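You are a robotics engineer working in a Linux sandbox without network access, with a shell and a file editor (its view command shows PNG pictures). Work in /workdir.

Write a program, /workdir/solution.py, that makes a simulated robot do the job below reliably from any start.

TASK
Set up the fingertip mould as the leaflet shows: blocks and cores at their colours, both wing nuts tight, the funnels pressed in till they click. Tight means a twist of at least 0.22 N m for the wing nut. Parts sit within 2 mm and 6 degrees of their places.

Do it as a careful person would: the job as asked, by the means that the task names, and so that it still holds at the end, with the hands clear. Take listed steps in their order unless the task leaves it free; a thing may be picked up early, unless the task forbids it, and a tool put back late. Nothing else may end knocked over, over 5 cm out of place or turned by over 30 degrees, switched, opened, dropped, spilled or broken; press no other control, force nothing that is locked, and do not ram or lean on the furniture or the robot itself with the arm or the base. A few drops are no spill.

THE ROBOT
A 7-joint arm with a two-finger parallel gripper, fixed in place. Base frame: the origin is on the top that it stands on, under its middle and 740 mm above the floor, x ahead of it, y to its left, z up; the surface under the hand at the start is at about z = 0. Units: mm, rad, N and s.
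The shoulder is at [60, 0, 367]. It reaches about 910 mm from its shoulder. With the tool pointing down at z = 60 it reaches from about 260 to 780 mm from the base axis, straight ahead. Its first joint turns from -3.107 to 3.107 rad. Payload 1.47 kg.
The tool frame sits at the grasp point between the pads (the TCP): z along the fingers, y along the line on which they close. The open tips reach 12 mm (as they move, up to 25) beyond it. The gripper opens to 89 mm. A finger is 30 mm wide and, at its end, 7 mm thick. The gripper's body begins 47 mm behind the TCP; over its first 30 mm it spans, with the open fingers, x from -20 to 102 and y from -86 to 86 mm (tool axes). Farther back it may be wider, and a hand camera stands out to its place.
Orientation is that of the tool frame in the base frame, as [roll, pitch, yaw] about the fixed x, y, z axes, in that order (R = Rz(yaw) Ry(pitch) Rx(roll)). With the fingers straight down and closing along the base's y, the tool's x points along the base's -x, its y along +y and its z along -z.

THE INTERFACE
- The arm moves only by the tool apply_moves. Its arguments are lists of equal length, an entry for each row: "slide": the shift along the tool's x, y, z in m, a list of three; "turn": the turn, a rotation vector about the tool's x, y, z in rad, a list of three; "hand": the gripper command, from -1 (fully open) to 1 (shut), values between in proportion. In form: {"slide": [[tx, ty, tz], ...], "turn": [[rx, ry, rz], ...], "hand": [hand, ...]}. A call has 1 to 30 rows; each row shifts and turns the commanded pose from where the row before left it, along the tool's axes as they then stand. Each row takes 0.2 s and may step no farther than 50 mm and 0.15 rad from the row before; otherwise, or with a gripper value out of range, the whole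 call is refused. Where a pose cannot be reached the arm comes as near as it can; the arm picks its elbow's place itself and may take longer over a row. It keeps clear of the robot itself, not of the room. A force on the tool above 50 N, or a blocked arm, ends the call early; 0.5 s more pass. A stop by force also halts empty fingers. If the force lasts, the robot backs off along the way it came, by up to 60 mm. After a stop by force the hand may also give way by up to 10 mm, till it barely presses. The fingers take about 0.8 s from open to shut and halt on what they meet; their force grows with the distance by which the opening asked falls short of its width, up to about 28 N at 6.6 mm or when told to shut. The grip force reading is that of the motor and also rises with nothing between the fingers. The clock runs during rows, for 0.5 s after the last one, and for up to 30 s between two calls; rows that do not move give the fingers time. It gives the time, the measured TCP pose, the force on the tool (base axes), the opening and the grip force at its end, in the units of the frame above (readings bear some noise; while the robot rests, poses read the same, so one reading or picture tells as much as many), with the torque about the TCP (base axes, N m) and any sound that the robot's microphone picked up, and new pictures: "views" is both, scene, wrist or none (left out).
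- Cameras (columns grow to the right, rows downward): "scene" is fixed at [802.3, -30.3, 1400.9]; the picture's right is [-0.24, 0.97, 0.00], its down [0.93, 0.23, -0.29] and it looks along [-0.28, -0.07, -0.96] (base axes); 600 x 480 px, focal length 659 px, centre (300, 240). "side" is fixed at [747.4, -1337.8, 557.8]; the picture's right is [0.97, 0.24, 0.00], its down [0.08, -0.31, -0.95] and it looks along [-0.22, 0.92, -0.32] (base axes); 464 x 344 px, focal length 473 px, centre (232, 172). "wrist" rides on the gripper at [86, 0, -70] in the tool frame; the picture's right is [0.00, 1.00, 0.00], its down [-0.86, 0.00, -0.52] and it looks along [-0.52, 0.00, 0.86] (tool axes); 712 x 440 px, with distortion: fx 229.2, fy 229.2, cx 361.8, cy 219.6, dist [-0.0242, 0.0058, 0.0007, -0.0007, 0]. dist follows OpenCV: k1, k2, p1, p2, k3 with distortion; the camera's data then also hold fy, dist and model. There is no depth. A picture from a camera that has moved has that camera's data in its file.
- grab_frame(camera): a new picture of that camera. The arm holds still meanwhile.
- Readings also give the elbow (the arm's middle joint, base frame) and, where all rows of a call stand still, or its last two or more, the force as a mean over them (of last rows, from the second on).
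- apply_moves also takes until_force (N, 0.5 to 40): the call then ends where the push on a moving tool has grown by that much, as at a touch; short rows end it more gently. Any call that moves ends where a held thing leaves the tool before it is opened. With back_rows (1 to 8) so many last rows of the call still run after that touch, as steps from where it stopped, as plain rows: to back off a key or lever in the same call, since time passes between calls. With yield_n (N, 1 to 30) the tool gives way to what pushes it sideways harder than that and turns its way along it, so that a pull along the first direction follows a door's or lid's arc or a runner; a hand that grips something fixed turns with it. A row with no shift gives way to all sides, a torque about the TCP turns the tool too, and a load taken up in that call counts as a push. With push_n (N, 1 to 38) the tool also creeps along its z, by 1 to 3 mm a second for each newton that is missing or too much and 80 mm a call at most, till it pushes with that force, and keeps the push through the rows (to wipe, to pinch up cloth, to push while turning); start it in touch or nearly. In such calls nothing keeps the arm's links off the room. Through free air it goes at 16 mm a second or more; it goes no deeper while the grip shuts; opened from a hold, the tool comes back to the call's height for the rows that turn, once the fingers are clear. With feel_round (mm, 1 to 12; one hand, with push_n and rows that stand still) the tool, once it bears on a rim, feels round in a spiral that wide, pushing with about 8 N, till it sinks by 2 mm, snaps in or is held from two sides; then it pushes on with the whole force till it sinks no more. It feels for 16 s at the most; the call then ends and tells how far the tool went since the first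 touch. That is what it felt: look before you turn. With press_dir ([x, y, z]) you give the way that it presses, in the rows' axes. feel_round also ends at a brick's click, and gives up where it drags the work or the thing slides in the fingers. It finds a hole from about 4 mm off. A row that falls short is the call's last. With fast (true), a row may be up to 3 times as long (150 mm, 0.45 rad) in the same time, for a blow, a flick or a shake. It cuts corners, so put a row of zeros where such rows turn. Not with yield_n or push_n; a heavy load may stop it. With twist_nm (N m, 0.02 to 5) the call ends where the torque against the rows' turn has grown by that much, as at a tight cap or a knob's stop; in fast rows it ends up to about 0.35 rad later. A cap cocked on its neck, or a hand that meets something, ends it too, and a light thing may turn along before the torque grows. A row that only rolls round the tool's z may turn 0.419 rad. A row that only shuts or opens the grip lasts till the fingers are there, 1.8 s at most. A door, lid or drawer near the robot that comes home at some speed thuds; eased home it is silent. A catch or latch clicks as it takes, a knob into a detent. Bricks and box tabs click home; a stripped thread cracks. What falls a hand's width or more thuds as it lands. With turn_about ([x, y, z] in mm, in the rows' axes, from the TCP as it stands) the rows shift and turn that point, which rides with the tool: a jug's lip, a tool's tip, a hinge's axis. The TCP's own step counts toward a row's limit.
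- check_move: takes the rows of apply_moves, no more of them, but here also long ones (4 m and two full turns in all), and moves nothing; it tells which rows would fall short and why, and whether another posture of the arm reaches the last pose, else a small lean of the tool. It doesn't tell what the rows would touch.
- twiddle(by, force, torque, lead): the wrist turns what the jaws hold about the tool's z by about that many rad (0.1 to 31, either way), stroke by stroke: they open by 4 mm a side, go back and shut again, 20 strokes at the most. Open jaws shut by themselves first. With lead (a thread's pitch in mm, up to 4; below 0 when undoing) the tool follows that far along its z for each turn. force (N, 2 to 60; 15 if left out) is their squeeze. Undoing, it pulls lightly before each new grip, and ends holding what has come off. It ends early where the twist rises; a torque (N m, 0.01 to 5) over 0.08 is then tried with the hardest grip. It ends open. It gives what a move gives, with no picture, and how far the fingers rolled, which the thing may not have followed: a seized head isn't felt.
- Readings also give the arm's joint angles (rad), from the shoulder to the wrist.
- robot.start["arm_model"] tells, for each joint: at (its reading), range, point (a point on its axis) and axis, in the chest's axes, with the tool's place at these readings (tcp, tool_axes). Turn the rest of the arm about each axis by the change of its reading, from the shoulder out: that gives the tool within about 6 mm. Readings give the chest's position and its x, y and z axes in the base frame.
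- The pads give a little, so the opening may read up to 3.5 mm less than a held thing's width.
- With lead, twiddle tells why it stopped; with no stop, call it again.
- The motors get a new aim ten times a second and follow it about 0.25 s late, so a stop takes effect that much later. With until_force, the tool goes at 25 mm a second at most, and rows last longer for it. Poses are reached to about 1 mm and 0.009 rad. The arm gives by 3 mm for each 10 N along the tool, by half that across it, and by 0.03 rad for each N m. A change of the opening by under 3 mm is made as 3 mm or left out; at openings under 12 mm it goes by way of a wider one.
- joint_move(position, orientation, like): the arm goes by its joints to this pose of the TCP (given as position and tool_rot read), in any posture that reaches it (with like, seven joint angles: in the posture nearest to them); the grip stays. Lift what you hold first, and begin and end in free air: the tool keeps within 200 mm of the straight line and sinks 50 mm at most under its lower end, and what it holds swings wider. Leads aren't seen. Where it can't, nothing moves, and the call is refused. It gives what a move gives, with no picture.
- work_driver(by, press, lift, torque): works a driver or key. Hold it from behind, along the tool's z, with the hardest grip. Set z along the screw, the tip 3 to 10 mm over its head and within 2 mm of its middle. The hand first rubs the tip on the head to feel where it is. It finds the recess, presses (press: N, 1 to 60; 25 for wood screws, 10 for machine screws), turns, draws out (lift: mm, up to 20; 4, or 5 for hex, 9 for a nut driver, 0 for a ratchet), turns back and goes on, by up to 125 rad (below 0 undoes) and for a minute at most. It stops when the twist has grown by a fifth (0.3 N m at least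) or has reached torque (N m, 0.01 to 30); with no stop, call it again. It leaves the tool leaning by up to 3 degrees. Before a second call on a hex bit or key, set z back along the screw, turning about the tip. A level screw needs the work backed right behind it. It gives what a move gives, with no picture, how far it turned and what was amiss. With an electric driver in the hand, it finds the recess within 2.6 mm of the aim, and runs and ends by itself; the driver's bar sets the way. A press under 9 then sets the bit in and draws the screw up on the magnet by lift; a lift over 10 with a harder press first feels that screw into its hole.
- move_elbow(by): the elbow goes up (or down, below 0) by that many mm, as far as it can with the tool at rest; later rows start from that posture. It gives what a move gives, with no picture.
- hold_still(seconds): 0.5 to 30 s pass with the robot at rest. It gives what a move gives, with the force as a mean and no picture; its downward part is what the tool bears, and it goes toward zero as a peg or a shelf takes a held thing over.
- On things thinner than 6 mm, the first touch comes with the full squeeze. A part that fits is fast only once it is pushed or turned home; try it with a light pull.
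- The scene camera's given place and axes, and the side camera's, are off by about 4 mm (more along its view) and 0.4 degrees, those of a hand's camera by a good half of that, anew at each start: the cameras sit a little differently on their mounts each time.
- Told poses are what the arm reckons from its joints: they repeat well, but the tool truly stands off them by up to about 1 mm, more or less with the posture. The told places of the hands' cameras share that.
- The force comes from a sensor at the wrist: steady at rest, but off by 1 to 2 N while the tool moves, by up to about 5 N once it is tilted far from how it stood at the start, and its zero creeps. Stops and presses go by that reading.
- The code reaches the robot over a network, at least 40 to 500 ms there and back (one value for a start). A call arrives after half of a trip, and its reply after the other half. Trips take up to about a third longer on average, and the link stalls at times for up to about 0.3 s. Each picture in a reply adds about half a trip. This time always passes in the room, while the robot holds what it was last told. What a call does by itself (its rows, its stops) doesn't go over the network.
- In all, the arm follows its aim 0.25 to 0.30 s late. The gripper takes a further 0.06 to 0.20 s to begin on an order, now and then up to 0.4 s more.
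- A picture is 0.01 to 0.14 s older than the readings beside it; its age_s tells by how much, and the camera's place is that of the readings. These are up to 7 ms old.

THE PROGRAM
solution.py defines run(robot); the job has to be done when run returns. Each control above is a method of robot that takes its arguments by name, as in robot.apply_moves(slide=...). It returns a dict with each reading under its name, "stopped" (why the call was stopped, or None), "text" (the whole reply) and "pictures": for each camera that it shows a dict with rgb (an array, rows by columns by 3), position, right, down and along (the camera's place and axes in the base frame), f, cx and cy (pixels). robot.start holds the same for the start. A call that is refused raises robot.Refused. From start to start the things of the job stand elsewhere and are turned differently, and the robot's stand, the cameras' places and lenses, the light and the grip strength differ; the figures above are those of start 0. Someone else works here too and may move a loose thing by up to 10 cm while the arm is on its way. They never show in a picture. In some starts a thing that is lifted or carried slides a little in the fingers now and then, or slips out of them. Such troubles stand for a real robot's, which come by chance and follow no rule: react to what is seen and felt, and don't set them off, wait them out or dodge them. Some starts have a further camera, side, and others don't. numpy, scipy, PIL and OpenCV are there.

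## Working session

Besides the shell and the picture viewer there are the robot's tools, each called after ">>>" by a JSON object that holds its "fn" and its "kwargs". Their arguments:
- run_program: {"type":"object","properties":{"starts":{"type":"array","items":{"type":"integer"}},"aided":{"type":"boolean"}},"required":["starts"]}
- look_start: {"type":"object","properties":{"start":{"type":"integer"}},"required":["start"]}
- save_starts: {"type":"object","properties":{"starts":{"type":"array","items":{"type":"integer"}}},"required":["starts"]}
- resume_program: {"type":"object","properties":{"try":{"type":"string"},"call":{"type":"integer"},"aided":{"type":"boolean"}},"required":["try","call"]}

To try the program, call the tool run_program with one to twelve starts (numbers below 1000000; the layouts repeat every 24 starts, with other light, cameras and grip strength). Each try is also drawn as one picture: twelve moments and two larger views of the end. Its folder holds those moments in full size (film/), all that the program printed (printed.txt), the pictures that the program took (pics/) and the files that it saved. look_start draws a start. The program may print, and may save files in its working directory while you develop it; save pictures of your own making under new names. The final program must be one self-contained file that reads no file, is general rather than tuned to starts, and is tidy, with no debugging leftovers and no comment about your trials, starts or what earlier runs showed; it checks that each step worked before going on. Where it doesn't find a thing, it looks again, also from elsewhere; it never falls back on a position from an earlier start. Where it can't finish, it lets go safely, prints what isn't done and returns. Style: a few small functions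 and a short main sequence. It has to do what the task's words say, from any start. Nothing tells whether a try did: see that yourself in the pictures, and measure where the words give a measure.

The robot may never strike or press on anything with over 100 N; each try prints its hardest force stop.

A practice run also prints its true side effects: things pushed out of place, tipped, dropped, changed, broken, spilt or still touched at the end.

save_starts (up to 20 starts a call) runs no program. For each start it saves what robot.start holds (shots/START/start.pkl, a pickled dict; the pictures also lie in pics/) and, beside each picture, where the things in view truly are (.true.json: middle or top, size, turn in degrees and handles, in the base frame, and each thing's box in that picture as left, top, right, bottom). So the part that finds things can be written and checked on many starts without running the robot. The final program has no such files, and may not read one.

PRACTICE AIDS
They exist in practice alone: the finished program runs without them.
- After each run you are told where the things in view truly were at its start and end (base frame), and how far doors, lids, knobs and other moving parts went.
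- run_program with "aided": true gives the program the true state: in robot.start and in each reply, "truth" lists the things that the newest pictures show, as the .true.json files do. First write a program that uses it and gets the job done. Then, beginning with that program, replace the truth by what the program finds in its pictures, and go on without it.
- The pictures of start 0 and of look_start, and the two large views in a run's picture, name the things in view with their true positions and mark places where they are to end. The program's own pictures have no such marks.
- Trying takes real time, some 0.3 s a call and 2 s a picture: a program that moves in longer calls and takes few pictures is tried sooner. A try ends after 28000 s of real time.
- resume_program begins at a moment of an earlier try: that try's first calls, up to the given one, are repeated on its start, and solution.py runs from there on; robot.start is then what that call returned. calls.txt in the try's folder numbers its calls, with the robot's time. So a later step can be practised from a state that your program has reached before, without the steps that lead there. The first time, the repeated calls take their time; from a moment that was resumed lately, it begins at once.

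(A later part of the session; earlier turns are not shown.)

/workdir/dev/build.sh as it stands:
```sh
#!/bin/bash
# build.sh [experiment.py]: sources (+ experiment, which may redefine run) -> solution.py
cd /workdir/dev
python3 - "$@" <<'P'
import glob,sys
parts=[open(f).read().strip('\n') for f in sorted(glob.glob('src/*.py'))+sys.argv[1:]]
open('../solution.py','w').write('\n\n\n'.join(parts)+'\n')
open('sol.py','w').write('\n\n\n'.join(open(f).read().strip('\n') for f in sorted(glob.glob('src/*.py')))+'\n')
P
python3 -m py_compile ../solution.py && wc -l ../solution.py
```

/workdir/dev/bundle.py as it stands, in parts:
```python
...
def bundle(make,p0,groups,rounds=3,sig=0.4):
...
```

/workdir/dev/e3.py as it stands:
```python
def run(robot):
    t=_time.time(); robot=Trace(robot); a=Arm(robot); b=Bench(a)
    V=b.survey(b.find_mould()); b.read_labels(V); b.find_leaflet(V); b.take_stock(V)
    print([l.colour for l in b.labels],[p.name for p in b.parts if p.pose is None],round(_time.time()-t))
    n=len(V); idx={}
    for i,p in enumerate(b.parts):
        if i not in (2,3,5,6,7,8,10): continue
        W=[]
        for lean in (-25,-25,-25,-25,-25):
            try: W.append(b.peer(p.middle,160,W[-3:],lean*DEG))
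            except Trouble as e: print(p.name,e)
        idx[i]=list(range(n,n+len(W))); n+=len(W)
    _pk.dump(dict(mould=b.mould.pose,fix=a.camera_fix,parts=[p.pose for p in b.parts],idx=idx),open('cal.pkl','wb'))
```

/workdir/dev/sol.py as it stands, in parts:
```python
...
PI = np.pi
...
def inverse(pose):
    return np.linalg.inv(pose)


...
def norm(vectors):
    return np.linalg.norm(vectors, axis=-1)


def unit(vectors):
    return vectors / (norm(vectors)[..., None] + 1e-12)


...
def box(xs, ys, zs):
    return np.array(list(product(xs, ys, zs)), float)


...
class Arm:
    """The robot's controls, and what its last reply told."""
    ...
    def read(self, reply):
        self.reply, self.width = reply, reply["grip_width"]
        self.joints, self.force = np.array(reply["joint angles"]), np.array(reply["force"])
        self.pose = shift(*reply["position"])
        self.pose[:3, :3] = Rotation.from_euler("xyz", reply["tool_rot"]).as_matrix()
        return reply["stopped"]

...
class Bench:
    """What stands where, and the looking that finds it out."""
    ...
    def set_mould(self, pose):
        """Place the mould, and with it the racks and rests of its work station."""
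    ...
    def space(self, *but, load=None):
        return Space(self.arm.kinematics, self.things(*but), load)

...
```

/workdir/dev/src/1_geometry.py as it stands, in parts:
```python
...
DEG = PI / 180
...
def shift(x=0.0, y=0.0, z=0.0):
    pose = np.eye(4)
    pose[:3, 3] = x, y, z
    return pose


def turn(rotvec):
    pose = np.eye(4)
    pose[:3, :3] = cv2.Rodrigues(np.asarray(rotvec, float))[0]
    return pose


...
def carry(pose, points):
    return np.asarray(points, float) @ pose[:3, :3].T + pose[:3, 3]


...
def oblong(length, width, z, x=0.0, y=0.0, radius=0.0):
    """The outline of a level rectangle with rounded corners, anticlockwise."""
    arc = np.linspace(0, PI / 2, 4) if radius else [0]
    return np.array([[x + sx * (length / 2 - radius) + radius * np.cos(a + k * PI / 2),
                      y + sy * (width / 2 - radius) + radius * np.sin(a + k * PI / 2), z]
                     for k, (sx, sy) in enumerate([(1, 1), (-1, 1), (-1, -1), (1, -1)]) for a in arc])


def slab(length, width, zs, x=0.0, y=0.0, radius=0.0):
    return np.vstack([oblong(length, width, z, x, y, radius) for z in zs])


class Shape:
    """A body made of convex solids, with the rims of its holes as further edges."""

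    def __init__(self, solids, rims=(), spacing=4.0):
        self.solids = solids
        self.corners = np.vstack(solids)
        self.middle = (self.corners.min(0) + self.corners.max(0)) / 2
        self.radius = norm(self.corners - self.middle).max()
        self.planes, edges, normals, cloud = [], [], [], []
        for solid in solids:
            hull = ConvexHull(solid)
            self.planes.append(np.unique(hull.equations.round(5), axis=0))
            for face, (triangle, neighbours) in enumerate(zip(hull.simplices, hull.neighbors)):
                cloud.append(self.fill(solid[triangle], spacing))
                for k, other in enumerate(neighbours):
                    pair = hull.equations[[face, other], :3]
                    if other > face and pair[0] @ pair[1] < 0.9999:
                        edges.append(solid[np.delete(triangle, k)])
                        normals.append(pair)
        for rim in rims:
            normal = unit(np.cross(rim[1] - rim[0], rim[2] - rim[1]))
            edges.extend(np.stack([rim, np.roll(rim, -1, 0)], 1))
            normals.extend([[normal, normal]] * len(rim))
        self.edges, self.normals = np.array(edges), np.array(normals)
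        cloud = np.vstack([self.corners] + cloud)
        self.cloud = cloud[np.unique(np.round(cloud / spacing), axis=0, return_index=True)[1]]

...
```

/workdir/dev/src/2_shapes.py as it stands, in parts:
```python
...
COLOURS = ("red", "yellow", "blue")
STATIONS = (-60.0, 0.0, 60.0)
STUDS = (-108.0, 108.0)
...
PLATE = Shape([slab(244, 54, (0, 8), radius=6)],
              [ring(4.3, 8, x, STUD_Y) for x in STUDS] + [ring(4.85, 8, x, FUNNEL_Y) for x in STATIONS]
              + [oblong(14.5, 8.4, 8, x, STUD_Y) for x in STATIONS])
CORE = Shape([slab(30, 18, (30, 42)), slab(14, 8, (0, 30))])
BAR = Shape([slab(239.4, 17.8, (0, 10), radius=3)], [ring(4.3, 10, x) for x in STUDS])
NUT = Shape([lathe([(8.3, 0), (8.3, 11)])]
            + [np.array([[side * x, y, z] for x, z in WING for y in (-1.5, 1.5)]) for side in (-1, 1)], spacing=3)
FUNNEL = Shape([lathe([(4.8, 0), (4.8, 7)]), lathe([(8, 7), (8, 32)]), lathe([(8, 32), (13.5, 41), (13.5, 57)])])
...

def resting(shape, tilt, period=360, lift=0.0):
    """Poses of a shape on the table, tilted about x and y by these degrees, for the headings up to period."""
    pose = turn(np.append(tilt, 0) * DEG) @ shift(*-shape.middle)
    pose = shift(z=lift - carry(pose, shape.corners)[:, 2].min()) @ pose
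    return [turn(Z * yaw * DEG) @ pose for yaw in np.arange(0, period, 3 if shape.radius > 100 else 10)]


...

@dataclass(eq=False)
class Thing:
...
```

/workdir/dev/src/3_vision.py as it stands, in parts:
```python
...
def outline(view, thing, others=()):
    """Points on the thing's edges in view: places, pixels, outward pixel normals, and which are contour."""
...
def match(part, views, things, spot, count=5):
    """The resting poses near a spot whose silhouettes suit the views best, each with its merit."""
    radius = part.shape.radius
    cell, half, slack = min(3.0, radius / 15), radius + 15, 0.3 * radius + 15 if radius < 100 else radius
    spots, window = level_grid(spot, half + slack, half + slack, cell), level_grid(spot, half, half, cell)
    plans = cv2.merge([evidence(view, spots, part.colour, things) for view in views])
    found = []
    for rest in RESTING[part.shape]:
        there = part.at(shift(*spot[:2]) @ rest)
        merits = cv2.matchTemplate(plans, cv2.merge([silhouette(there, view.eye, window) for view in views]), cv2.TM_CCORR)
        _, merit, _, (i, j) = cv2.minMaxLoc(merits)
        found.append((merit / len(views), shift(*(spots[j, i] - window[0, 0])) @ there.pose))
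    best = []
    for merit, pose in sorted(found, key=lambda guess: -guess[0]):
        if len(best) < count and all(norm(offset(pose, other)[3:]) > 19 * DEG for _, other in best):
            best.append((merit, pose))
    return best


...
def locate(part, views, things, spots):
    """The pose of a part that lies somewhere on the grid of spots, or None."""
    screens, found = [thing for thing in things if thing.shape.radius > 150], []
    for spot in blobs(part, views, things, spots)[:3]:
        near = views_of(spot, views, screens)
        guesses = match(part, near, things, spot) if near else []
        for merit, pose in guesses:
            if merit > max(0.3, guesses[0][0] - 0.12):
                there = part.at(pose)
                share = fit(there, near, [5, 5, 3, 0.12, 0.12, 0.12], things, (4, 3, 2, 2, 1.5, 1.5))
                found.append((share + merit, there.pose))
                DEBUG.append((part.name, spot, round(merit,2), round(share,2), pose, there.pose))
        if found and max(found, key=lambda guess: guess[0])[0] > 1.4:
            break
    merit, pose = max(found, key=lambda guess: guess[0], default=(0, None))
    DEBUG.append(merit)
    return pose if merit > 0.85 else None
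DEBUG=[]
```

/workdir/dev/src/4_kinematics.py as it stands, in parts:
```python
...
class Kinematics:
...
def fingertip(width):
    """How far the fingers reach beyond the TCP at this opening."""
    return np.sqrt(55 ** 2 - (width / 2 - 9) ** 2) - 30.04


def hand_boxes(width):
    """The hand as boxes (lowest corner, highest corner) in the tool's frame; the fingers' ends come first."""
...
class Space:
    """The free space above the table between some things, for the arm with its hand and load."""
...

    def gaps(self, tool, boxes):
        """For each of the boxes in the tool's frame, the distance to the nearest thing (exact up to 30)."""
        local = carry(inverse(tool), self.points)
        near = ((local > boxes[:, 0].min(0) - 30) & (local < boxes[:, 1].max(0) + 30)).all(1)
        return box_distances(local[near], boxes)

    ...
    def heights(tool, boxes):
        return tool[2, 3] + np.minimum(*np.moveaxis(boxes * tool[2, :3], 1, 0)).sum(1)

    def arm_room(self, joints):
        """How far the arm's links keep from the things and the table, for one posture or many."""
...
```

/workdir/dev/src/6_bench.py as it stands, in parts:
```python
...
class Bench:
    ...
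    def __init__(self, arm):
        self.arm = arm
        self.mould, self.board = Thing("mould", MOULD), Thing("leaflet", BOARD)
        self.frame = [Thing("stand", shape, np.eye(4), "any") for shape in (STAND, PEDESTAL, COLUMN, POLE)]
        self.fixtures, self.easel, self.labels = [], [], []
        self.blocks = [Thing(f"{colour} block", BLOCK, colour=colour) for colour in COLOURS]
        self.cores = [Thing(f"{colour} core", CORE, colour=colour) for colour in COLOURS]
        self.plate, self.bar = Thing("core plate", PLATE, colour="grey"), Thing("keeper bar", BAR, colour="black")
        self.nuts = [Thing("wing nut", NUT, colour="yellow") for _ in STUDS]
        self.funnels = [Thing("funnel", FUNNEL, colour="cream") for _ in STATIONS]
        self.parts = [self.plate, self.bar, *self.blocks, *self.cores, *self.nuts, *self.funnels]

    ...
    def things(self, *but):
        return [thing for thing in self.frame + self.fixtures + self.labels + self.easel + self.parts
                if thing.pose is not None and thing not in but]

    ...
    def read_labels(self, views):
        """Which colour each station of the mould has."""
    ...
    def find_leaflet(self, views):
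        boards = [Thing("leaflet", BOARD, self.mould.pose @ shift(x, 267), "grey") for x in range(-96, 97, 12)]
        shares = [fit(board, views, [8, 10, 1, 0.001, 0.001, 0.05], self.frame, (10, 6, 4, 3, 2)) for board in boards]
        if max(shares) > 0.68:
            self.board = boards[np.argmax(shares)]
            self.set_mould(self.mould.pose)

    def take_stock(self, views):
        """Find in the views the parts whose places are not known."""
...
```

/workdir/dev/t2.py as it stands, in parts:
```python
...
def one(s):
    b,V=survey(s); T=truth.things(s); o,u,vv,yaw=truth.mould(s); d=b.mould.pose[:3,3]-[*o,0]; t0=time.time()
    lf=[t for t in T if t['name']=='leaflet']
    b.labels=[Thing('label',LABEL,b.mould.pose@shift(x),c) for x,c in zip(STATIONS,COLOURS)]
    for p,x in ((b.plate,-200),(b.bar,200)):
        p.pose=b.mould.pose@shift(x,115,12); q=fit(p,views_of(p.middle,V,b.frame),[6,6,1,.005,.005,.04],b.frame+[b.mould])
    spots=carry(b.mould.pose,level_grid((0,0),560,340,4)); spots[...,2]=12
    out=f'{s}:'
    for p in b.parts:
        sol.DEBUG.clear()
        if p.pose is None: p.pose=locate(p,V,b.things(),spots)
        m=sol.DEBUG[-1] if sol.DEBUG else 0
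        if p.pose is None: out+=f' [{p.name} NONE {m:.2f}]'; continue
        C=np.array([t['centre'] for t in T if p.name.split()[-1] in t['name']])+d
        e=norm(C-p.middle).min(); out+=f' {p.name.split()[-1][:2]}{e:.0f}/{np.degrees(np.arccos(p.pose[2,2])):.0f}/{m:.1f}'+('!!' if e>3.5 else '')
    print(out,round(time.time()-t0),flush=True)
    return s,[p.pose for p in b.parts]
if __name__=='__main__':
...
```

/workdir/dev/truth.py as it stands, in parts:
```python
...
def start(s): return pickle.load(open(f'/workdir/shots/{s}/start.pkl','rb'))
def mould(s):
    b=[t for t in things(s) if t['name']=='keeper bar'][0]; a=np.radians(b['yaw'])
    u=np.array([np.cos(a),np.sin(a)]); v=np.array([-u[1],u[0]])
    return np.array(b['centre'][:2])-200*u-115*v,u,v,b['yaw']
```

View /workdir/view/b.png

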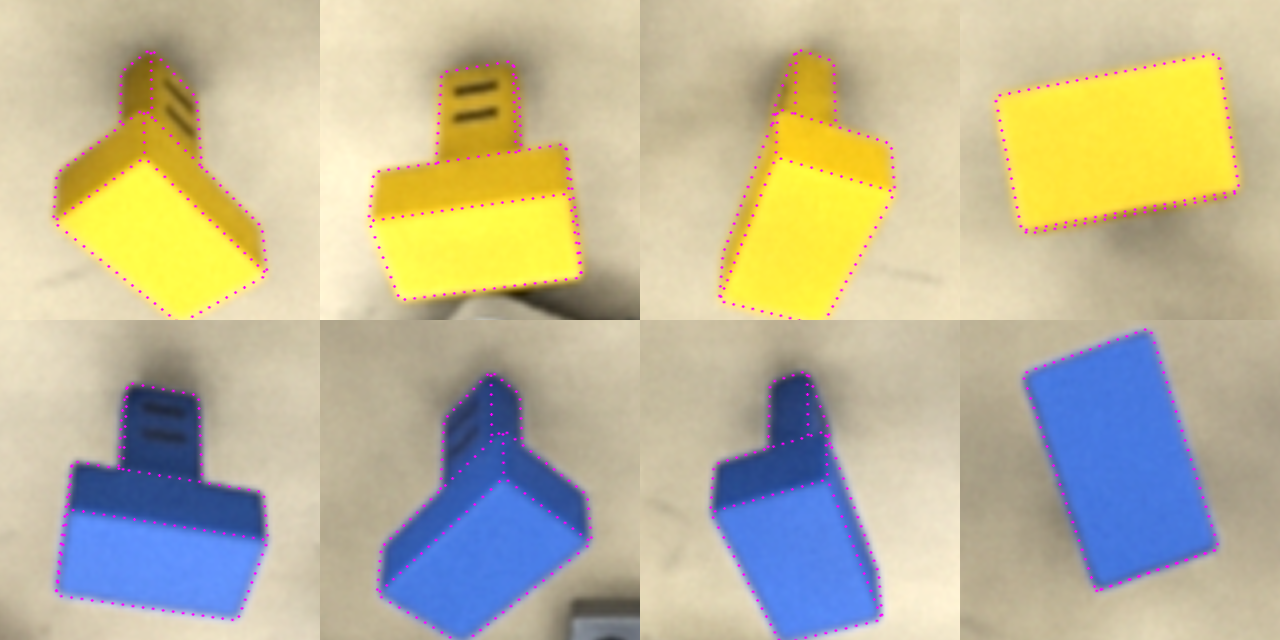

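```bash
cd /workdir/dev
python3 - <<'E'
s=open('src/2_shapes.py').read()
a=s.index('def resting'); b=s.index('@dataclass(eq=False)')
head=s[:a]
import re
head=re.sub(r'BLOCK = Shape.*\n','''BLOCKS = [Shape([slab(43.9, 49.9, (1.3, 36), radius=1)], [oblong(width, 39.3, 36, radius=5)]) for width in (19.3, 23.3, 27.3)]\n''',head)
head=head.replace("CORE = Shape([slab(30, 18, (30, 42)), slab(14, 8, (0, 30))])","CORE = Shape([slab(29.7, 17.7, (31.2, 42)), slab(12.8, 6.9, (0.3, 31.2))])")
open('src/2_shapes.py','w').write(head+'''def resting(shape, *attitudes):
    """Poses of a shape on the table; an attitude is a tilt about x and y, a range of headings and a height."""
    poses = []
    for tilt_x, tilt_y, headings, height in attitudes:
        pose = turn([tilt_x * DEG, tilt_y * DEG, 0]) @ shift(*-shape.middle)
        pose = shift(z=height - carry(pose, shape.corners)[:, 2].min()) @ pose
        poses += [turn(Z * yaw * DEG) @ pose for yaw in range(0, headings, 3 if shape.radius > 100 else 10)]
    return poses


@dataclass
class Pinch:
    """A way to hold a part: the closing direction, the width, and the patch that the pads should cover."""
    axis: np.ndarray
    width: float
    patch: np.ndarray
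    enough: float


def pinch(axis, width, across, heights, enough):
    level = np.cross(axis, Z)
    return Pinch(axis, width, np.array([a * level + h * Z for a in np.linspace(*across, 9) for h in np.linspace(*heights, 9)]), enough)


@dataclass
class Kind:
    """What parts of one sort share. turns is the number of headings in which such a part looks the same."""
    name: str
    shape: Shape
    turns: int
    rests: list
    pinches: list


BLOCK_KINDS = {colour: Kind("block", shape, 2, resting(shape, (0, 0, 180, 1), (90, 0, 360, 0), (0, 90, 360, 0), (180, 0, 180, 0)),
                            [pinch(Y, 50, (-21, 21), (2, 36), 0.3), pinch(X, 44, (-24, 24), (2, 36), 0.28)])
               for colour, shape in zip(COLOURS, BLOCKS)}
PLATE_KIND = Kind("core plate", PLATE, 1, resting(PLATE, (0, 0, 360, 12), (180, 0, 360, 6)), [pinch(Y, 54, (-30, 30), (0, 8), 0.45)])
BAR_KIND = Kind("keeper bar", BAR, 2, resting(BAR, (0, 0, 180, 12), (90, 0, 180, 0)), [pinch(Y, 18, (-30, 30), (0, 10), 0.3)])
CORE_KIND = Kind("core", CORE, 2, resting(CORE, (0, 0, 180, 2), (180, 0, 180, 0), (80, 0, 360, 0), (0, 75, 360, 0)),
                 [pinch(Y, 18, (-15, 15), (31, 42), 0.5), pinch(X, 30, (-9, 9), (31, 42), 0.6)])
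NUT_KIND = Kind("wing nut", NUT, 2, resting(NUT, (0, 0, 180, 0), (90, 0, 360, 0), (180, 0, 180, 0)),
                [pinch(X, 39.2, (-1.5, 1.5), (14, 19), 1.0)])
FUNNEL_KIND = Kind("funnel", FUNNEL, 12, resting(FUNNEL, (60, 0, 360, 0), (81, 0, 360, 0), (102, 0, 360, 0), (0, 0, 1, 7), (180, 0, 1, 0)),
                   [pinch(turn(Z * yaw * DEG)[:3, 0], 27, (-1, 1), (41, 57), 0.9) for yaw in range(0, 180, 30)])


@dataclass(eq=False)
class Thing:
    name: str
    shape: Shape
    pose: np.ndarray = None
    colour: str = None
    kind: Kind = None
    placed: bool = False

    @property
    def middle(self):
        return carry(self.pose, self.shape.middle)

    @property
    def cloud(self):
        return carry(self.pose, self.shape.cloud)

    def at(self, pose):
        return replace(self, pose=pose)


def new_part(kind, colour):
    return Thing(f"{colour} {kind.name}" if kind.name in ("block", "core") else kind.name, kind.shape, None, colour, kind)
''')
s=open('src/1_geometry.py').read().replace("rims=(), spacing=4.0","rims=(), spacing=3.0")
open('src/1_geometry.py','w').write(s)
s=open('src/3_vision.py').read()
s=s.replace("RESTING[part.shape]","part.kind.rests")
s=s.replace("found.append((share + merit, there.pose))","""edges = sum(len(outline(view, there, things)[0]) for view in near)
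                found.append((share + merit + 0.35 * np.log(edges + 1), share + merit, there.pose))""")
s=s.replace("if found and max(found, key=lambda guess: guess[0])[0] > 1.4:","if any(merit > 1.4 for _, merit, _ in found):")
s=s.replace("merit, pose = max(found, key=lambda guess: guess[0], default=(0, None))","_, merit, pose = max(found, key=lambda guess: guess[0], default=(0, 0, None))")
open('src/3_vision.py','w').write(s)
s=open('src/6_bench.py').read()
a=s.index('        self.blocks ='); b=s.index('        self.parts = [self.plate')
s=s[:a]+'''        self.blocks = [new_part(BLOCK_KINDS[colour], colour) for colour in COLOURS]
        self.cores = [new_part(CORE_KIND, colour) for colour in COLOURS]
        self.plate, self.bar = new_part(PLATE_KIND, "grey"), new_part(BAR_KIND, "black")
        self.nuts = [new_part(NUT_KIND, "yellow") for _ in STUDS]
        self.funnels = [new_part(FUNNEL_KIND, "cream") for _ in STATIONS]
'''+s[b:]
open('src/6_bench.py','w').write(s)
E
./build.sh trace.py e3.py
python3 - <<'E'
s=open('/workdir/dev/t2.py').read()
a=s.index("    lf=["); b=s.index("    out=f'")
s=s[:a]+'''    b.read_labels(V); b.find_leaflet(V); M={}
    loc=sol.locate
    def spy(p,*a):
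        sol.DEBUG.clear(); r=loc(p,*a); M[p]=sol.DEBUG[-1]; return r
    sol.locate=spy; b.take_stock(V); sol.locate=loc
'''+s[b:]
s=s.replace("""        sol.DEBUG.clear()
        if p.pose is None: p.pose=locate(p,V,b.things(),spots)
        m=sol.DEBUG[-1] if sol.DEBUG else 0
""","        m=M.get(p,0)\n").replace("out=f'{s}:'","out=f'{s}:'+''.join(l.colour[0] for l in b.labels)").replace("return s,[p.pose for p in b.parts]","return s,([p.pose for p in b.parts],b.board.pose)")
open('/workdir/dev/t2.py','w').write(s)
E
export OMP_NUM_THREADS=1 OPENBLAS_NUM_THREADS=1; python3 t2.py
```

```text
940 ../solution.py
0:ryb pl1/0/0.0 ba0/1/0.0 bl1/0/1.8 bl1/1/1.8 bl1/0/1.7 co1/0/1.6 co1/2/1.5 co1/2/1.6 nu1/90/1.4 nu1/89/1.5 fu1/81/1.4 fu1/103/1.4 fu1/0/1.0 19
1:ryb pl1/0/0.0 ba1/2/0.0 bl3/0/1.4 bl2/2/1.7 bl1/0/1.4 co1/0/1.3 co4/1/1.7!! co2/2/1.5 nu3/88/1.3 nu1/91/1.2 fu0/81/1.2 fu1/81/1.0 [funnel NONE 0.00] 21
2:ryb pl0/0/0.0 ba1/0/0.0 bl1/0/1.7 bl1/0/1.8 bl1/0/1.7 co1/1/1.6 co0/1/1.7 co0/0/1.5 nu0/91/1.6 nu0/89/1.4 fu0/80/1.6 fu1/81/1.4 fu1/82/1.2 17
3:ryb pl1/0/0.0 ba0/1/0.0 bl0/1/1.6 bl3/0/1.7 bl1/0/1.5 co1/1/1.6 co4/3/1.2!! co1/1/1.2 nu1/89/1.4 nu1/91/1.3 fu1/81/1.2 fu1/81/1.2 [funnel NONE 0.00] 22
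4:ryb pl0/0/0.0 ba0/0/0.0 bl1/0/1.8 bl1/1/1.9 bl1/0/1.7 co0/0/1.6 co1/1/1.7 co1/0/1.5 nu1/88/1.6 nu1/90/1.7 fu1/81/1.5 fu1/80/1.6 fu1/81/1.1 18
5:ryb pl0/0/0.0 ba1/1/0.0 bl1/0/1.8 bl2/1/1.8 bl1/0/1.7 co0/1/1.6 co1/1/1.6 co0/0/1.5 nu1/89/1.5 nu1/91/1.5 fu1/81/1.4 fu2/82/1.3 fu1/82/1.0 19
6:ryb pl1/0/0.0 ba0/0/0.0 bl1/0/1.8 bl2/1/1.9 bl2/0/1.6 co1/0/1.4 co1/0/1.7 co1/1/1.4 nu0/89/1.4 nu1/90/1.5 fu1/80/1.5 fu1/81/1.5 fu1/82/1.3 16
7:ryb pl0/1/0.0 ba0/1/0.0 bl1/0/1.7 bl1/2/1.7 bl1/0/1.6 co0/1/1.3 co2/3/1.6 co0/0/1.3 nu0/90/1.5 nu0/90/1.4 fu1/81/1.5 fu1/80/1.4 fu1/81/1.3 19
8:ryb pl1/0/0.0 ba1/1/0.0 bl1/0/1.8 bl1/0/1.9 bl0/1/1.7 co1/0/1.7 co0/1/1.5 co1/0/1.5 nu0/90/1.5 nu1/90/1.7 fu1/82/1.6 fu2/81/1.6 fu1/81/1.5 16
9:ryb pl1/1/0.0 ba0/1/0.0 bl1/1/1.6 bl1/0/1.8 bl1/0/1.8 co1/0/1.6 co1/1/1.7 co0/0/1.5 nu1/91/1.5 nu0/88/1.6 fu1/81/1.4 fu0/84/1.5 fu1/81/1.3 17
10:ryb pl1/1/0.0 ba1/0/0.0 bl1/0/1.8 bl1/0/1.8 bl1/0/1.7 co1/0/1.6 co0/0/1.5 co0/2/1.3 nu1/89/1.6 nu1/1/1.6 fu1/80/1.4 fu1/81/1.3 fu3/81/1.2 17
11:ryb pl1/1/0.0 ba1/1/0.0 bl0/0/1.8 bl1/0/1.8 bl1/0/1.6 co1/0/1.5 co1/2/1.8 co0/1/1.4 nu1/89/1.7 nu1/90/1.4 fu1/82/1.3 fu1/81/1.4 fu1/81/1.3 17
12:ryb pl0/1/0.0 ba0/0/0.0 bl1/0/1.8 bl1/0/1.9 bl1/0/1.6 co1/1/1.5 co2/1/1.6 co1/1/1.4 nu1/90/1.6 nu0/89/1.6 fu1/82/1.6 fu1/81/1.4 fu1/81/1.3 18
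13:ryb pl1/0/0.0 ba1/1/0.0 bl1/0/1.8 bl1/1/1.9 bl0/179/1.4 co1/1/1.3 co1/1/1.5 co1/1/1.4 nu1/90/1.5 nu1/90/1.5 fu1/81/1.5 fu1/81/1.3 fu1/82/0.9 18
14:ryb pl1/0/0.0 ba0/0/0.0 bl2/0/1.7 bl1/1/1.8 bl2/0/1.6 co1/0/1.6 co2/1/1.6 co1/0/1.4 nu1/90/1.5 nu1/90/1.5 fu1/81/1.3 fu1/82/1.3 fu1/80/1.2 19
15:ryb pl0/0/0.0 ba1/1/0.0 bl1/0/1.8 bl2/2/1.8 bl1/0/1.6 co1/1/1.5 co1/0/1.7 co1/1/1.3 nu0/1/1.5 nu1/87/1.2 fu1/81/1.5 fu1/81/1.4 fu1/68/1.2 19
16:ryb pl1/0/0.0 ba1/0/0.0 bl2/0/1.8 bl2/1/1.8 bl2/0/1.7 co1/1/1.6 co2/1/1.5 co1/1/1.5 nu1/90/1.6 nu1/91/1.2 fu1/81/1.3 fu2/80/1.1 fu1/0/1.0 20
17:ryb pl1/0/0.0 ba0/1/0.0 bl1/0/1.7 bl1/1/1.8 bl1/0/1.6 co0/1/1.5 co1/1/1.7 co1/2/1.5 nu1/88/1.6 nu1/90/1.5 fu1/80/1.5 fu1/80/1.5 fu1/101/1.3 18
18:ryb pl1/0/0.0 ba0/1/0.0 bl1/0/1.7 bl2/0/1.8 bl1/0/1.7 co1/0/1.6 co1/1/1.7 co1/0/1.5 nu1/90/1.6 nu1/89/1.7 fu1/81/1.2 fu1/81/1.3 fu2/81/1.1 19
19:ryb pl0/0/0.0 ba0/0/0.0 bl1/0/1.8 bl2/0/1.8 bl1/0/1.7 co1/0/1.6 co1/0/1.7 co1/0/1.6 nu1/90/1.7 nu1/88/1.7 fu1/81/1.6 fu1/81/1.6 fu1/81/1.3 17
20:ryb pl1/1/0.0 ba0/1/0.0 bl0/1/1.8 bl1/0/1.8 bl1/0/1.6 co1/0/1.6 co1/1/1.7 co1/80/1.4 nu1/90/1.5 nu1/90/1.6 fu2/81/1.5 fu2/80/1.3 fu1/103/1.2 19
21:ryb pl0/0/0.0 ba1/0/0.0 bl1/0/1.8 bl1/1/1.9 bl1/0/1.6 co1/1/1.5 co1/1/1.8 co1/0/1.4 nu1/91/1.6 nu0/90/1.6 fu1/81/1.5 fu1/80/1.5 fu1/81/1.4 16
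22:ryb pl1/1/0.0 ba1/0/0.0 bl1/1/1.7 bl1/1/1.8 bl1/0/1.7 co1/0/1.6 co1/0/1.7 co0/75/1.3 nu1/90/1.6 nu1/89/1.6 fu1/81/1.3 fu2/82/1.4 fu1/1/1.0 18
23:ryb pl0/0/0.0 ba0/1/0.0 bl1/0/1.8 bl1/0/1.8 bl1/0/1.7 co1/0/1.7 co1/1/1.6 co0/0/1.5 nu0/88/1.6 nu2/91/1.7 fu1/81/1.6 fu1/105/1.4 fu1/81/1.3 19
```

```bash
cd /workdir/dev; cat > src/7_planning.py <<'E'
# ---------------------------------------------------------------------------------- planning

SIDESTEPS, DEPTHS = np.arange(-12, 12.1, 2), np.arange(2, 27, 0.5)
APPROACH, MOST_LEAN = 60.0, 64 * DEG


@dataclass
class Goal:
    """Where a part is to be let go, from how far above it comes down, and whether the hand must be on its axis."""
    pose: np.ndarray
    rise: float = 25.0
    cost: float = 0.0
    on_axis: bool = False


@dataclass
class Plan:
    """One way to take a part to a goal; grasp is the tool's pose in the part's frame."""
    cost: float
    grasp: np.ndarray
    width: float
    opening: float
    release: float
    goal: Goal


def grips(part):
    """Frames in the part from which fingers may close on it: on a pinch's patch, leaning about its axis."""
    for pinch, side, angle in product(part.kind.pinches, (1, -1), np.arange(0, 360, 7.5) * DEG):
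        frame = shift(*pinch.patch.mean(0))
        frame[:3, :3] = np.column_stack([np.cross(side * pinch.axis, -Z), side * pinch.axis, -Z])
        yield pinch, frame @ turn(Y * angle)


def lean_cost(tool):
    """Upright is best for the hand; leaning, it does best with the camera on top and the fingers level."""
    lean = np.arccos(np.clip(-tool[2, 2], -1, 1))
    if lean > MOST_LEAN or abs(tool[2, 1]) > 0.55:
        return np.inf
    return 0.3 * lean + 0.8 * lean ** 2 + 0.6 * min(0, tool[2, 0]) ** 2 + 4 * tool[2, 1] ** 2


def hold_costs(pinch, frame):
    """How poorly the pads cover the patch, for each sidestep and depth of the fingers."""
    x, _, z = carry(inverse(frame), pinch.patch).T

    def cover(edge):
        return ((15 - abs(x - SIDESTEPS[:, None])) / edge).clip(0, 1) @ ((DEPTHS[:, None] - z) / edge).clip(0, 1).T / len(x)

    firm, centred = np.minimum(cover(4.5) / pinch.enough, 1), np.minimum(cover(11) / pinch.enough, 1.3)
    return np.where(firm > 0.5, 6 * (1 - firm) + 1.3 - centred + 0.002 * SIDESTEPS[:, None] ** 2 + 0.005 * DEPTHS, np.inf)


def swept_boxes(width, opening, inner_margin=1.3):
    """The room that the hand needs as it closes, with safety margins, measured from its fingertips."""
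    boxes = hand_boxes(opening)
    boxes[:8, 1, 2] += fingertip(width) - fingertip(opening)
    boxes += np.array([1.3, 1.3, 2, 2, 3, 3, 4, 4, 6, 6, 6])[:, None, None] * [[-1], [1]] - Z * fingertip(width)
    boxes[0:6:2, 0, 1], boxes[1:6:2, 1, 1] = width / 2 - inner_margin, inner_margin - width / 2
    return boxes


def free_depths(points, frame, boxes, table=True):
    """For each sidestep and depth, whether the boxes can come in along the frame's z without meeting a point."""
    local, limit = carry(inverse(frame), points), np.full(len(SIDESTEPS), np.inf)
    if table:
        limit = (Space.heights(frame, boxes).min() + SIDESTEPS * frame[2, 0] - 0.3) / -frame[2, 2]
    for low, high in boxes:
        x, _, z = local[((local > low + [SIDESTEPS[0], 0, -APPROACH]) & (local < high + [SIDESTEPS[-1], 0, DEPTHS[-1]])).all(1)].T
        x = x - SIDESTEPS[:, None]
        limit = np.minimum(limit, np.where((x > low[0]) & (x < high[0]), z - high[2], np.inf).min(1, initial=np.inf))
    return DEPTHS <= limit[:, None]


def opening_costs(space, frame, width, margins):
    """For each sidestep and depth, the cost of the widest of these finger margins that is free, and that opening."""
    points = space.near(frame[:3, 3], 270)
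    costs, openings = np.full((2, len(SIDESTEPS), len(DEPTHS)), np.inf)
    for margin, cost in margins:
        free = free_depths(points, frame, swept_boxes(width, width + 2 * margin)) & (cost < costs)
        costs[free], openings[free] = cost, width + 2 * margin
    return costs, openings


def pick_path(tool):
    return [tool, tool @ shift(z=-APPROACH)]


def place_path(tool, rise):
    return [tool, tool @ shift(z=-APPROACH), shift(z=rise) @ tool]


def plan_transfer(part, goals, space, extra_cost=lambda grasp: 0.0):
    """The best way to take the part to one of the goals without a regrasp, or None."""
    options = [(lean_cost(part.pose @ frame) + lean_cost(goal.pose @ frame) + goal.cost, index, pinch, frame, goal)
               for index, (pinch, frame) in enumerate(grips(part)) if lean_cost(part.pose @ frame) < np.inf
               for goal in goals if frame[2, 2] < -0.999 or not goal.on_axis]
    picks, best, least = {}, None, 16.0
    for cost, index, pinch, frame, goal in sorted(options, key=lambda option: option[0]):
        if cost > least:
            break
        if index not in picks:
            costs, openings = opening_costs(space, part.pose @ frame, pinch.width, ((8, 0), (5, 0.4), (2.5, 1.5)))
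            costs[~free_depths(part.shape.cloud, frame, swept_boxes(pinch.width, pinch.width + 16, -0.5), False)] = np.inf
            costs += hold_costs(pinch, frame)
            strain = space.posture(pick_path(part.pose @ frame @ shift(z=-12)))[0] if costs.min() < np.inf else np.inf
            picks[index] = costs, openings, strain
        costs, openings, strain = picks[index]
        if cost + costs.min() + strain > least:
            continue
        if cost + costs.min() + strain + space.posture([goal.pose @ frame @ shift(z=-12)])[0] > least:
            continue
        release_costs, releases = opening_costs(space, goal.pose @ frame, pinch.width, ((5, 0), (2.5, 0.6)))
        costs = costs + release_costs + 99 * goal.on_axis * abs(SIDESTEPS[:, None])
        i, j = np.unravel_index(costs.argmin(), costs.shape)
        grasp = frame @ shift(SIDESTEPS[i], 0, DEPTHS[j] - fingertip(pinch.width))
        cost += costs[i, j] + extra_cost(grasp)
        if cost + strain < least + 1:
            cost += space.posture(pick_path(part.pose @ grasp))[0] + space.posture(place_path(goal.pose @ grasp, goal.rise))[0]
            if cost < least:
                best, least = Plan(cost, grasp, pinch.width, openings[i, j], releases[i, j], goal), cost
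    return best


def alike(kind, pose):
    """The poses in which such a part looks the same as in this one."""
    return [pose @ turn(Z * 2 * PI * k / kind.turns) for k in range(kind.turns)]


def level_roll(part):
    """Turn a lying round part about its own axis till its x is level."""
    if part.kind.turns > 2 and abs(part.pose[2, 2]) < 0.9:
        part.pose = part.pose @ turn(Z * np.arctan2(-part.pose[2, 0], part.pose[2, 1]))


def staging_goals(part, space, mould):
    """Poses on open spots of the table from which the part is easier to take: upright, or with its top to the robot."""
    spots = carry(mould.pose, box(np.arange(-400, 401, 20), np.arange(-250, -79, 20), [0])) * [1, 1, 0]
    room = cKDTree(space.points[space.points[:, 2] < 150] * [1, 1, 0]).query(spots)[0] - part.shape.radius
    reach = norm(spots - space.kinematics.shoulder * [1, 1, 0])
    costs = np.where(room > 15, np.maximum(0, 1 - room / 90) ** 2 * 5 + ((reach - 430) / 130) ** 2 + norm(spots - part.middle) / 900, np.inf)
    goals = []
    for _ in range(2):
        spot = spots[costs.argmin()]
        inward = unit((space.kinematics.shoulder - spot) * [1, 1, 0])
        for (tilt, cost), yaw, drop in product(part.kind.stages, np.arange(0, 360, 30) * DEG, (0, 5)):
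            pose = shift(*spot) @ turn(Z * yaw) @ shift(z=drop) @ resting(part.shape, (*tilt, 1, 0))[0]
            goals += [Goal(same, cost=costs.min() + cost + 0.25 * drop + (1 - pose[:3, 2] @ inward if any(tilt) else 0))
                      for same in alike(part.kind, pose)[::max(1, part.kind.turns // 2)]]
        costs[norm(spots - spot) < 150] = np.inf
    return [goal for goal in goals if goal.cost < np.inf]
E
python3 - <<'E'
s=open('src/4_kinematics.py').read()
s=s.replace('''    def gaps(self, tool, boxes):''','''    def near(self, place, radius):
        return self.points[norm(self.points - place) < radius]

    def posture(self, tools, start=None):
        """The cost of the best posture in which the arm can go through these poses, and its joints at the last."""
        joints, costs = None, 0.0
        for tool in tools:
            postures = self.kinematics.postures(tool)
            if len(postures) == 0:
                return np.inf, None
            room = self.arm_room(postures)
            strain = self.kinematics.strain(postures) + np.where(room > 0, np.maximum(0, 1 - room / 35) ** 2 * 2, np.inf)
            if joints is not None:
                steps = norm(postures[:, None] - joints)
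                strain = strain + (costs + np.where(steps < 0.9, steps ** 2, np.inf)).min(1)
            joints, costs = postures, strain
        if start is not None:
            costs = costs + 0.1 * len(tools) * norm(joints - start)
        return costs.min() / len(tools), joints[costs.argmin()]

    def gaps(self, tool, boxes):''')
open('src/4_kinematics.py','w').write(s)
s=open('src/2_shapes.py').read()
s=s.replace('''    """What parts of one sort share. turns is the number of headings in which such a part looks the same."""''','''    """What parts of one sort share.

    turns is the number of headings in which such a part looks the same, rests are the poses in which it
    may be found, and stages the tilts in which it may be put down for a regrasp, each with a cost.
    """''')
s=s.replace("    pinches: list\n","    pinches: list\n    stages: list\n")
s=s.replace("(2, 36), 0.28)])","(2, 36), 0.28),\n                             pinch(Z, 36, (-20, 20), (-23, 23), 0.3, 18)],\n                            [((0, 0), 0), ((90, 0), 4), ((0, 90), 4)])")
s=s.replace("(0, 8), 0.45)])","(0, 8), 0.45)], [((0, 0), 0)])").replace("(0, 10), 0.3)])","(0, 10), 0.3)], [((0, 0), 0)])")
s=s.replace("(31, 42), 0.6)])","(31, 42), 0.6),\n                  pinch(X, 13, (-3.5, 3.5), (2, 28), 0.6), pinch(Y, 7, (-6.5, 6.5), (2, 28), 0.6)], [((80, 0), 0)])")
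s=s.replace("(14, 19), 1.0)])","(14, 19), 1.0)], [((0, 0), 0), ((90, 0), 5)])")
s=s.replace("range(0, 180, 30)])","range(0, 180, 30)], [((81, 0), 0)])")
s=s.replace('''def pinch(axis, width, across, heights, enough):
    level = np.cross(axis, Z)
    return Pinch(axis, width, np.array([a * level + h * Z for a in np.linspace(*across, 9) for h in np.linspace(*heights, 9)]), enough)
''','''def pinch(axis, width, across, heights, enough, middle=0.0):
    up = Y if axis[2] else Z
    patch = [a * np.cross(axis, up) + h * up + middle * axis for a in np.linspace(*across, 9) for h in np.linspace(*heights, 9)]
    return Pinch(axis, up, width, np.array(patch), enough)
''').replace("    axis: np.ndarray\n","    axis: np.ndarray\n    up: np.ndarray\n")
open('src/2_shapes.py','w').write(s)
s=open('src/7_planning.py').read()
s=s.replace("np.cross(side * pinch.axis, -Z), side * pinch.axis, -Z]","np.cross(side * pinch.axis, -pinch.up), side * pinch.axis, -pinch.up]")
open('src/7_planning.py','w').write(s)
E
./build.sh trace.py e3.py
cat > t3.py <<'E'
"kinematic dry run of the whole job"
from off import *
import time, sol
from multiprocessing import Pool
cv2.setNumThreads(1)
F=pickle.load(open('found.pkl','rb')); CAL=pickle.load(open('cals.pkl','rb'))
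def bench(s):
    a=Arm.__new__(Arm); a.kinematics=Kinematics(truth.start(s)); b=Bench(a); b.board.pose=F[s][1]; b.set_mould(CAL[s]['mould'])
    for p,q in zip(b.parts,F[s][0]): p.pose=q
    return b
def ang(t): return np.degrees(np.arccos(-t[2,2]))*(1 if t[2,0]>0 else -1)
def one(s):
    b=bench(s); M=b.mould.pose; out=f'{s}:'; t0=time.time()
    jobs=[(p,shift(x,0,8),36,(0,)) for p,x in zip(b.blocks,STATIONS)]+[(b.plate,shift(0,0,44),62,(0,))]+[(p,shift(x,-7,21),48,(0,5,10)) for p,x in zip(b.cores,STATIONS)]
    jobs+=[(b.bar,shift(0,-7,63),44,(0,))]+[(p,shift(x,-7,86),20,(0,)) for p,x in zip(b.nuts,STUDS)]+[(p,shift(x,14,45),25,(0,)) for p,x in zip(b.funnels,STATIONS)]
    for p,at,rise,drops in jobs:
        if p.pose is None: continue
        out+=f' |{p.kind.name.split()[-1][:2]}'
        goals=[Goal(g,rise-d,0.2*d,p.kind is NUT_KIND) for d in drops for g in alike(p.kind,M@at@shift(z=d))]
        for k in range(4):
            level_roll(p); sp=b.space(p); pl=plan_transfer(p,goals,sp); tag=''
            if pl is None or (pl.cost>9 and k==0):
                st=plan_transfer(p,staging_goals(p,sp,b.mould),sp)
                if st is not None and (pl is None or st.cost<pl.cost): pl=st; tag='s'
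            if pl is None: out+=' FAIL'; break
            out+=f' {tag}{pl.cost:.1f}'+(f'({ang(p.pose@pl.grasp):.0f},{ang(pl.goal.pose@pl.grasp):.0f})' if max(abs(ang(p.pose@pl.grasp)),abs(ang(pl.goal.pose@pl.grasp)))>5 else '')
            p.pose=pl.goal.pose
            if not tag: break
            p.pose=shift(z=-p.cloud[:,2].min())@p.pose
        p.pose=M@at
    print(out,round(time.time()-t0),flush=True)
if __name__=='__main__': Pool(2).map(one,[int(a) for a in sys.argv[1:]] or range(24),1)
E
export OMP_NUM_THREADS=1 OPENBLAS_NUM_THREADS=1; python3 t3.py 12 9 2 20
```

```text
1123 ../solution.py
12: |bl s0.8 s0.6 s0.6 s0.6 |bl s0.4 s0.4 s0.4 s0.4 |bl s1.1(-7,-8) s0.4 s0.4 s0.4 |pl 1.8(7,8) |co 2.0 |co 1.4 |co 1.8 |ba 2.8 |nu s6.0(60,-30) 0.6 |nu s6.0(51,-38) 1.3 |fu s1.2 2.6(-21,60) |fu s1.6 2.6(-21,60) |fu FAIL 129
9: |bl s0.6 s0.4 s0.4 s0.4 |bl s0.5 s0.4 s0.4 s0.4 |bl s1.6(-22,-22) s0.4 s0.4 s0.4 |pl 1.6(7,8) |co 1.0 |co 1.4 |co 1.5 |ba 2.8 |nu s7.3 s5.8 s5.8 s5.8 |nu s6.6 s6.4 s6.4 s6.4 |fu 2.3(-21,60) |fu 2.7(-24,60) |fu FAIL 152
2: |bl s1.6(8,8) s0.7 s0.7 s0.7 |bl s3.0(45,45) s0.7 s0.7 s0.7 |bl s0.6 s0.5 s0.5 s0.5 |pl 1.4 |co 0.9 |co 0.9 |co 1.0 |ba 2.1 |nu s5.9 s5.9 s5.8 s5.8 |nu s6.2 s5.8 s5.8 s5.8 |fu s1.5(17,16) 2.3(-21,60) |fu FAIL |fu s4.2 2.5(-36,45) 141
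20: |bl s0.7 s0.4 s0.4 s0.4 |bl s0.5 s0.4 s0.4 s0.4 |bl s1.7(-15,-15) s0.4 s0.4 s0.4 |pl 1.6(8,8) |co 1.2 |co 1.4 |co s0.7 6.7(50,-30) |ba 2.8 |nu s7.5 s5.8 s5.8 s5.8 |nu s6.4 s6.2 s6.2 s6.2 |fu s3.4 2.4(-21,60) |fu 2.1(-20,60) |fu s1.7(13,-9) 2.9(-28,52) 156
```

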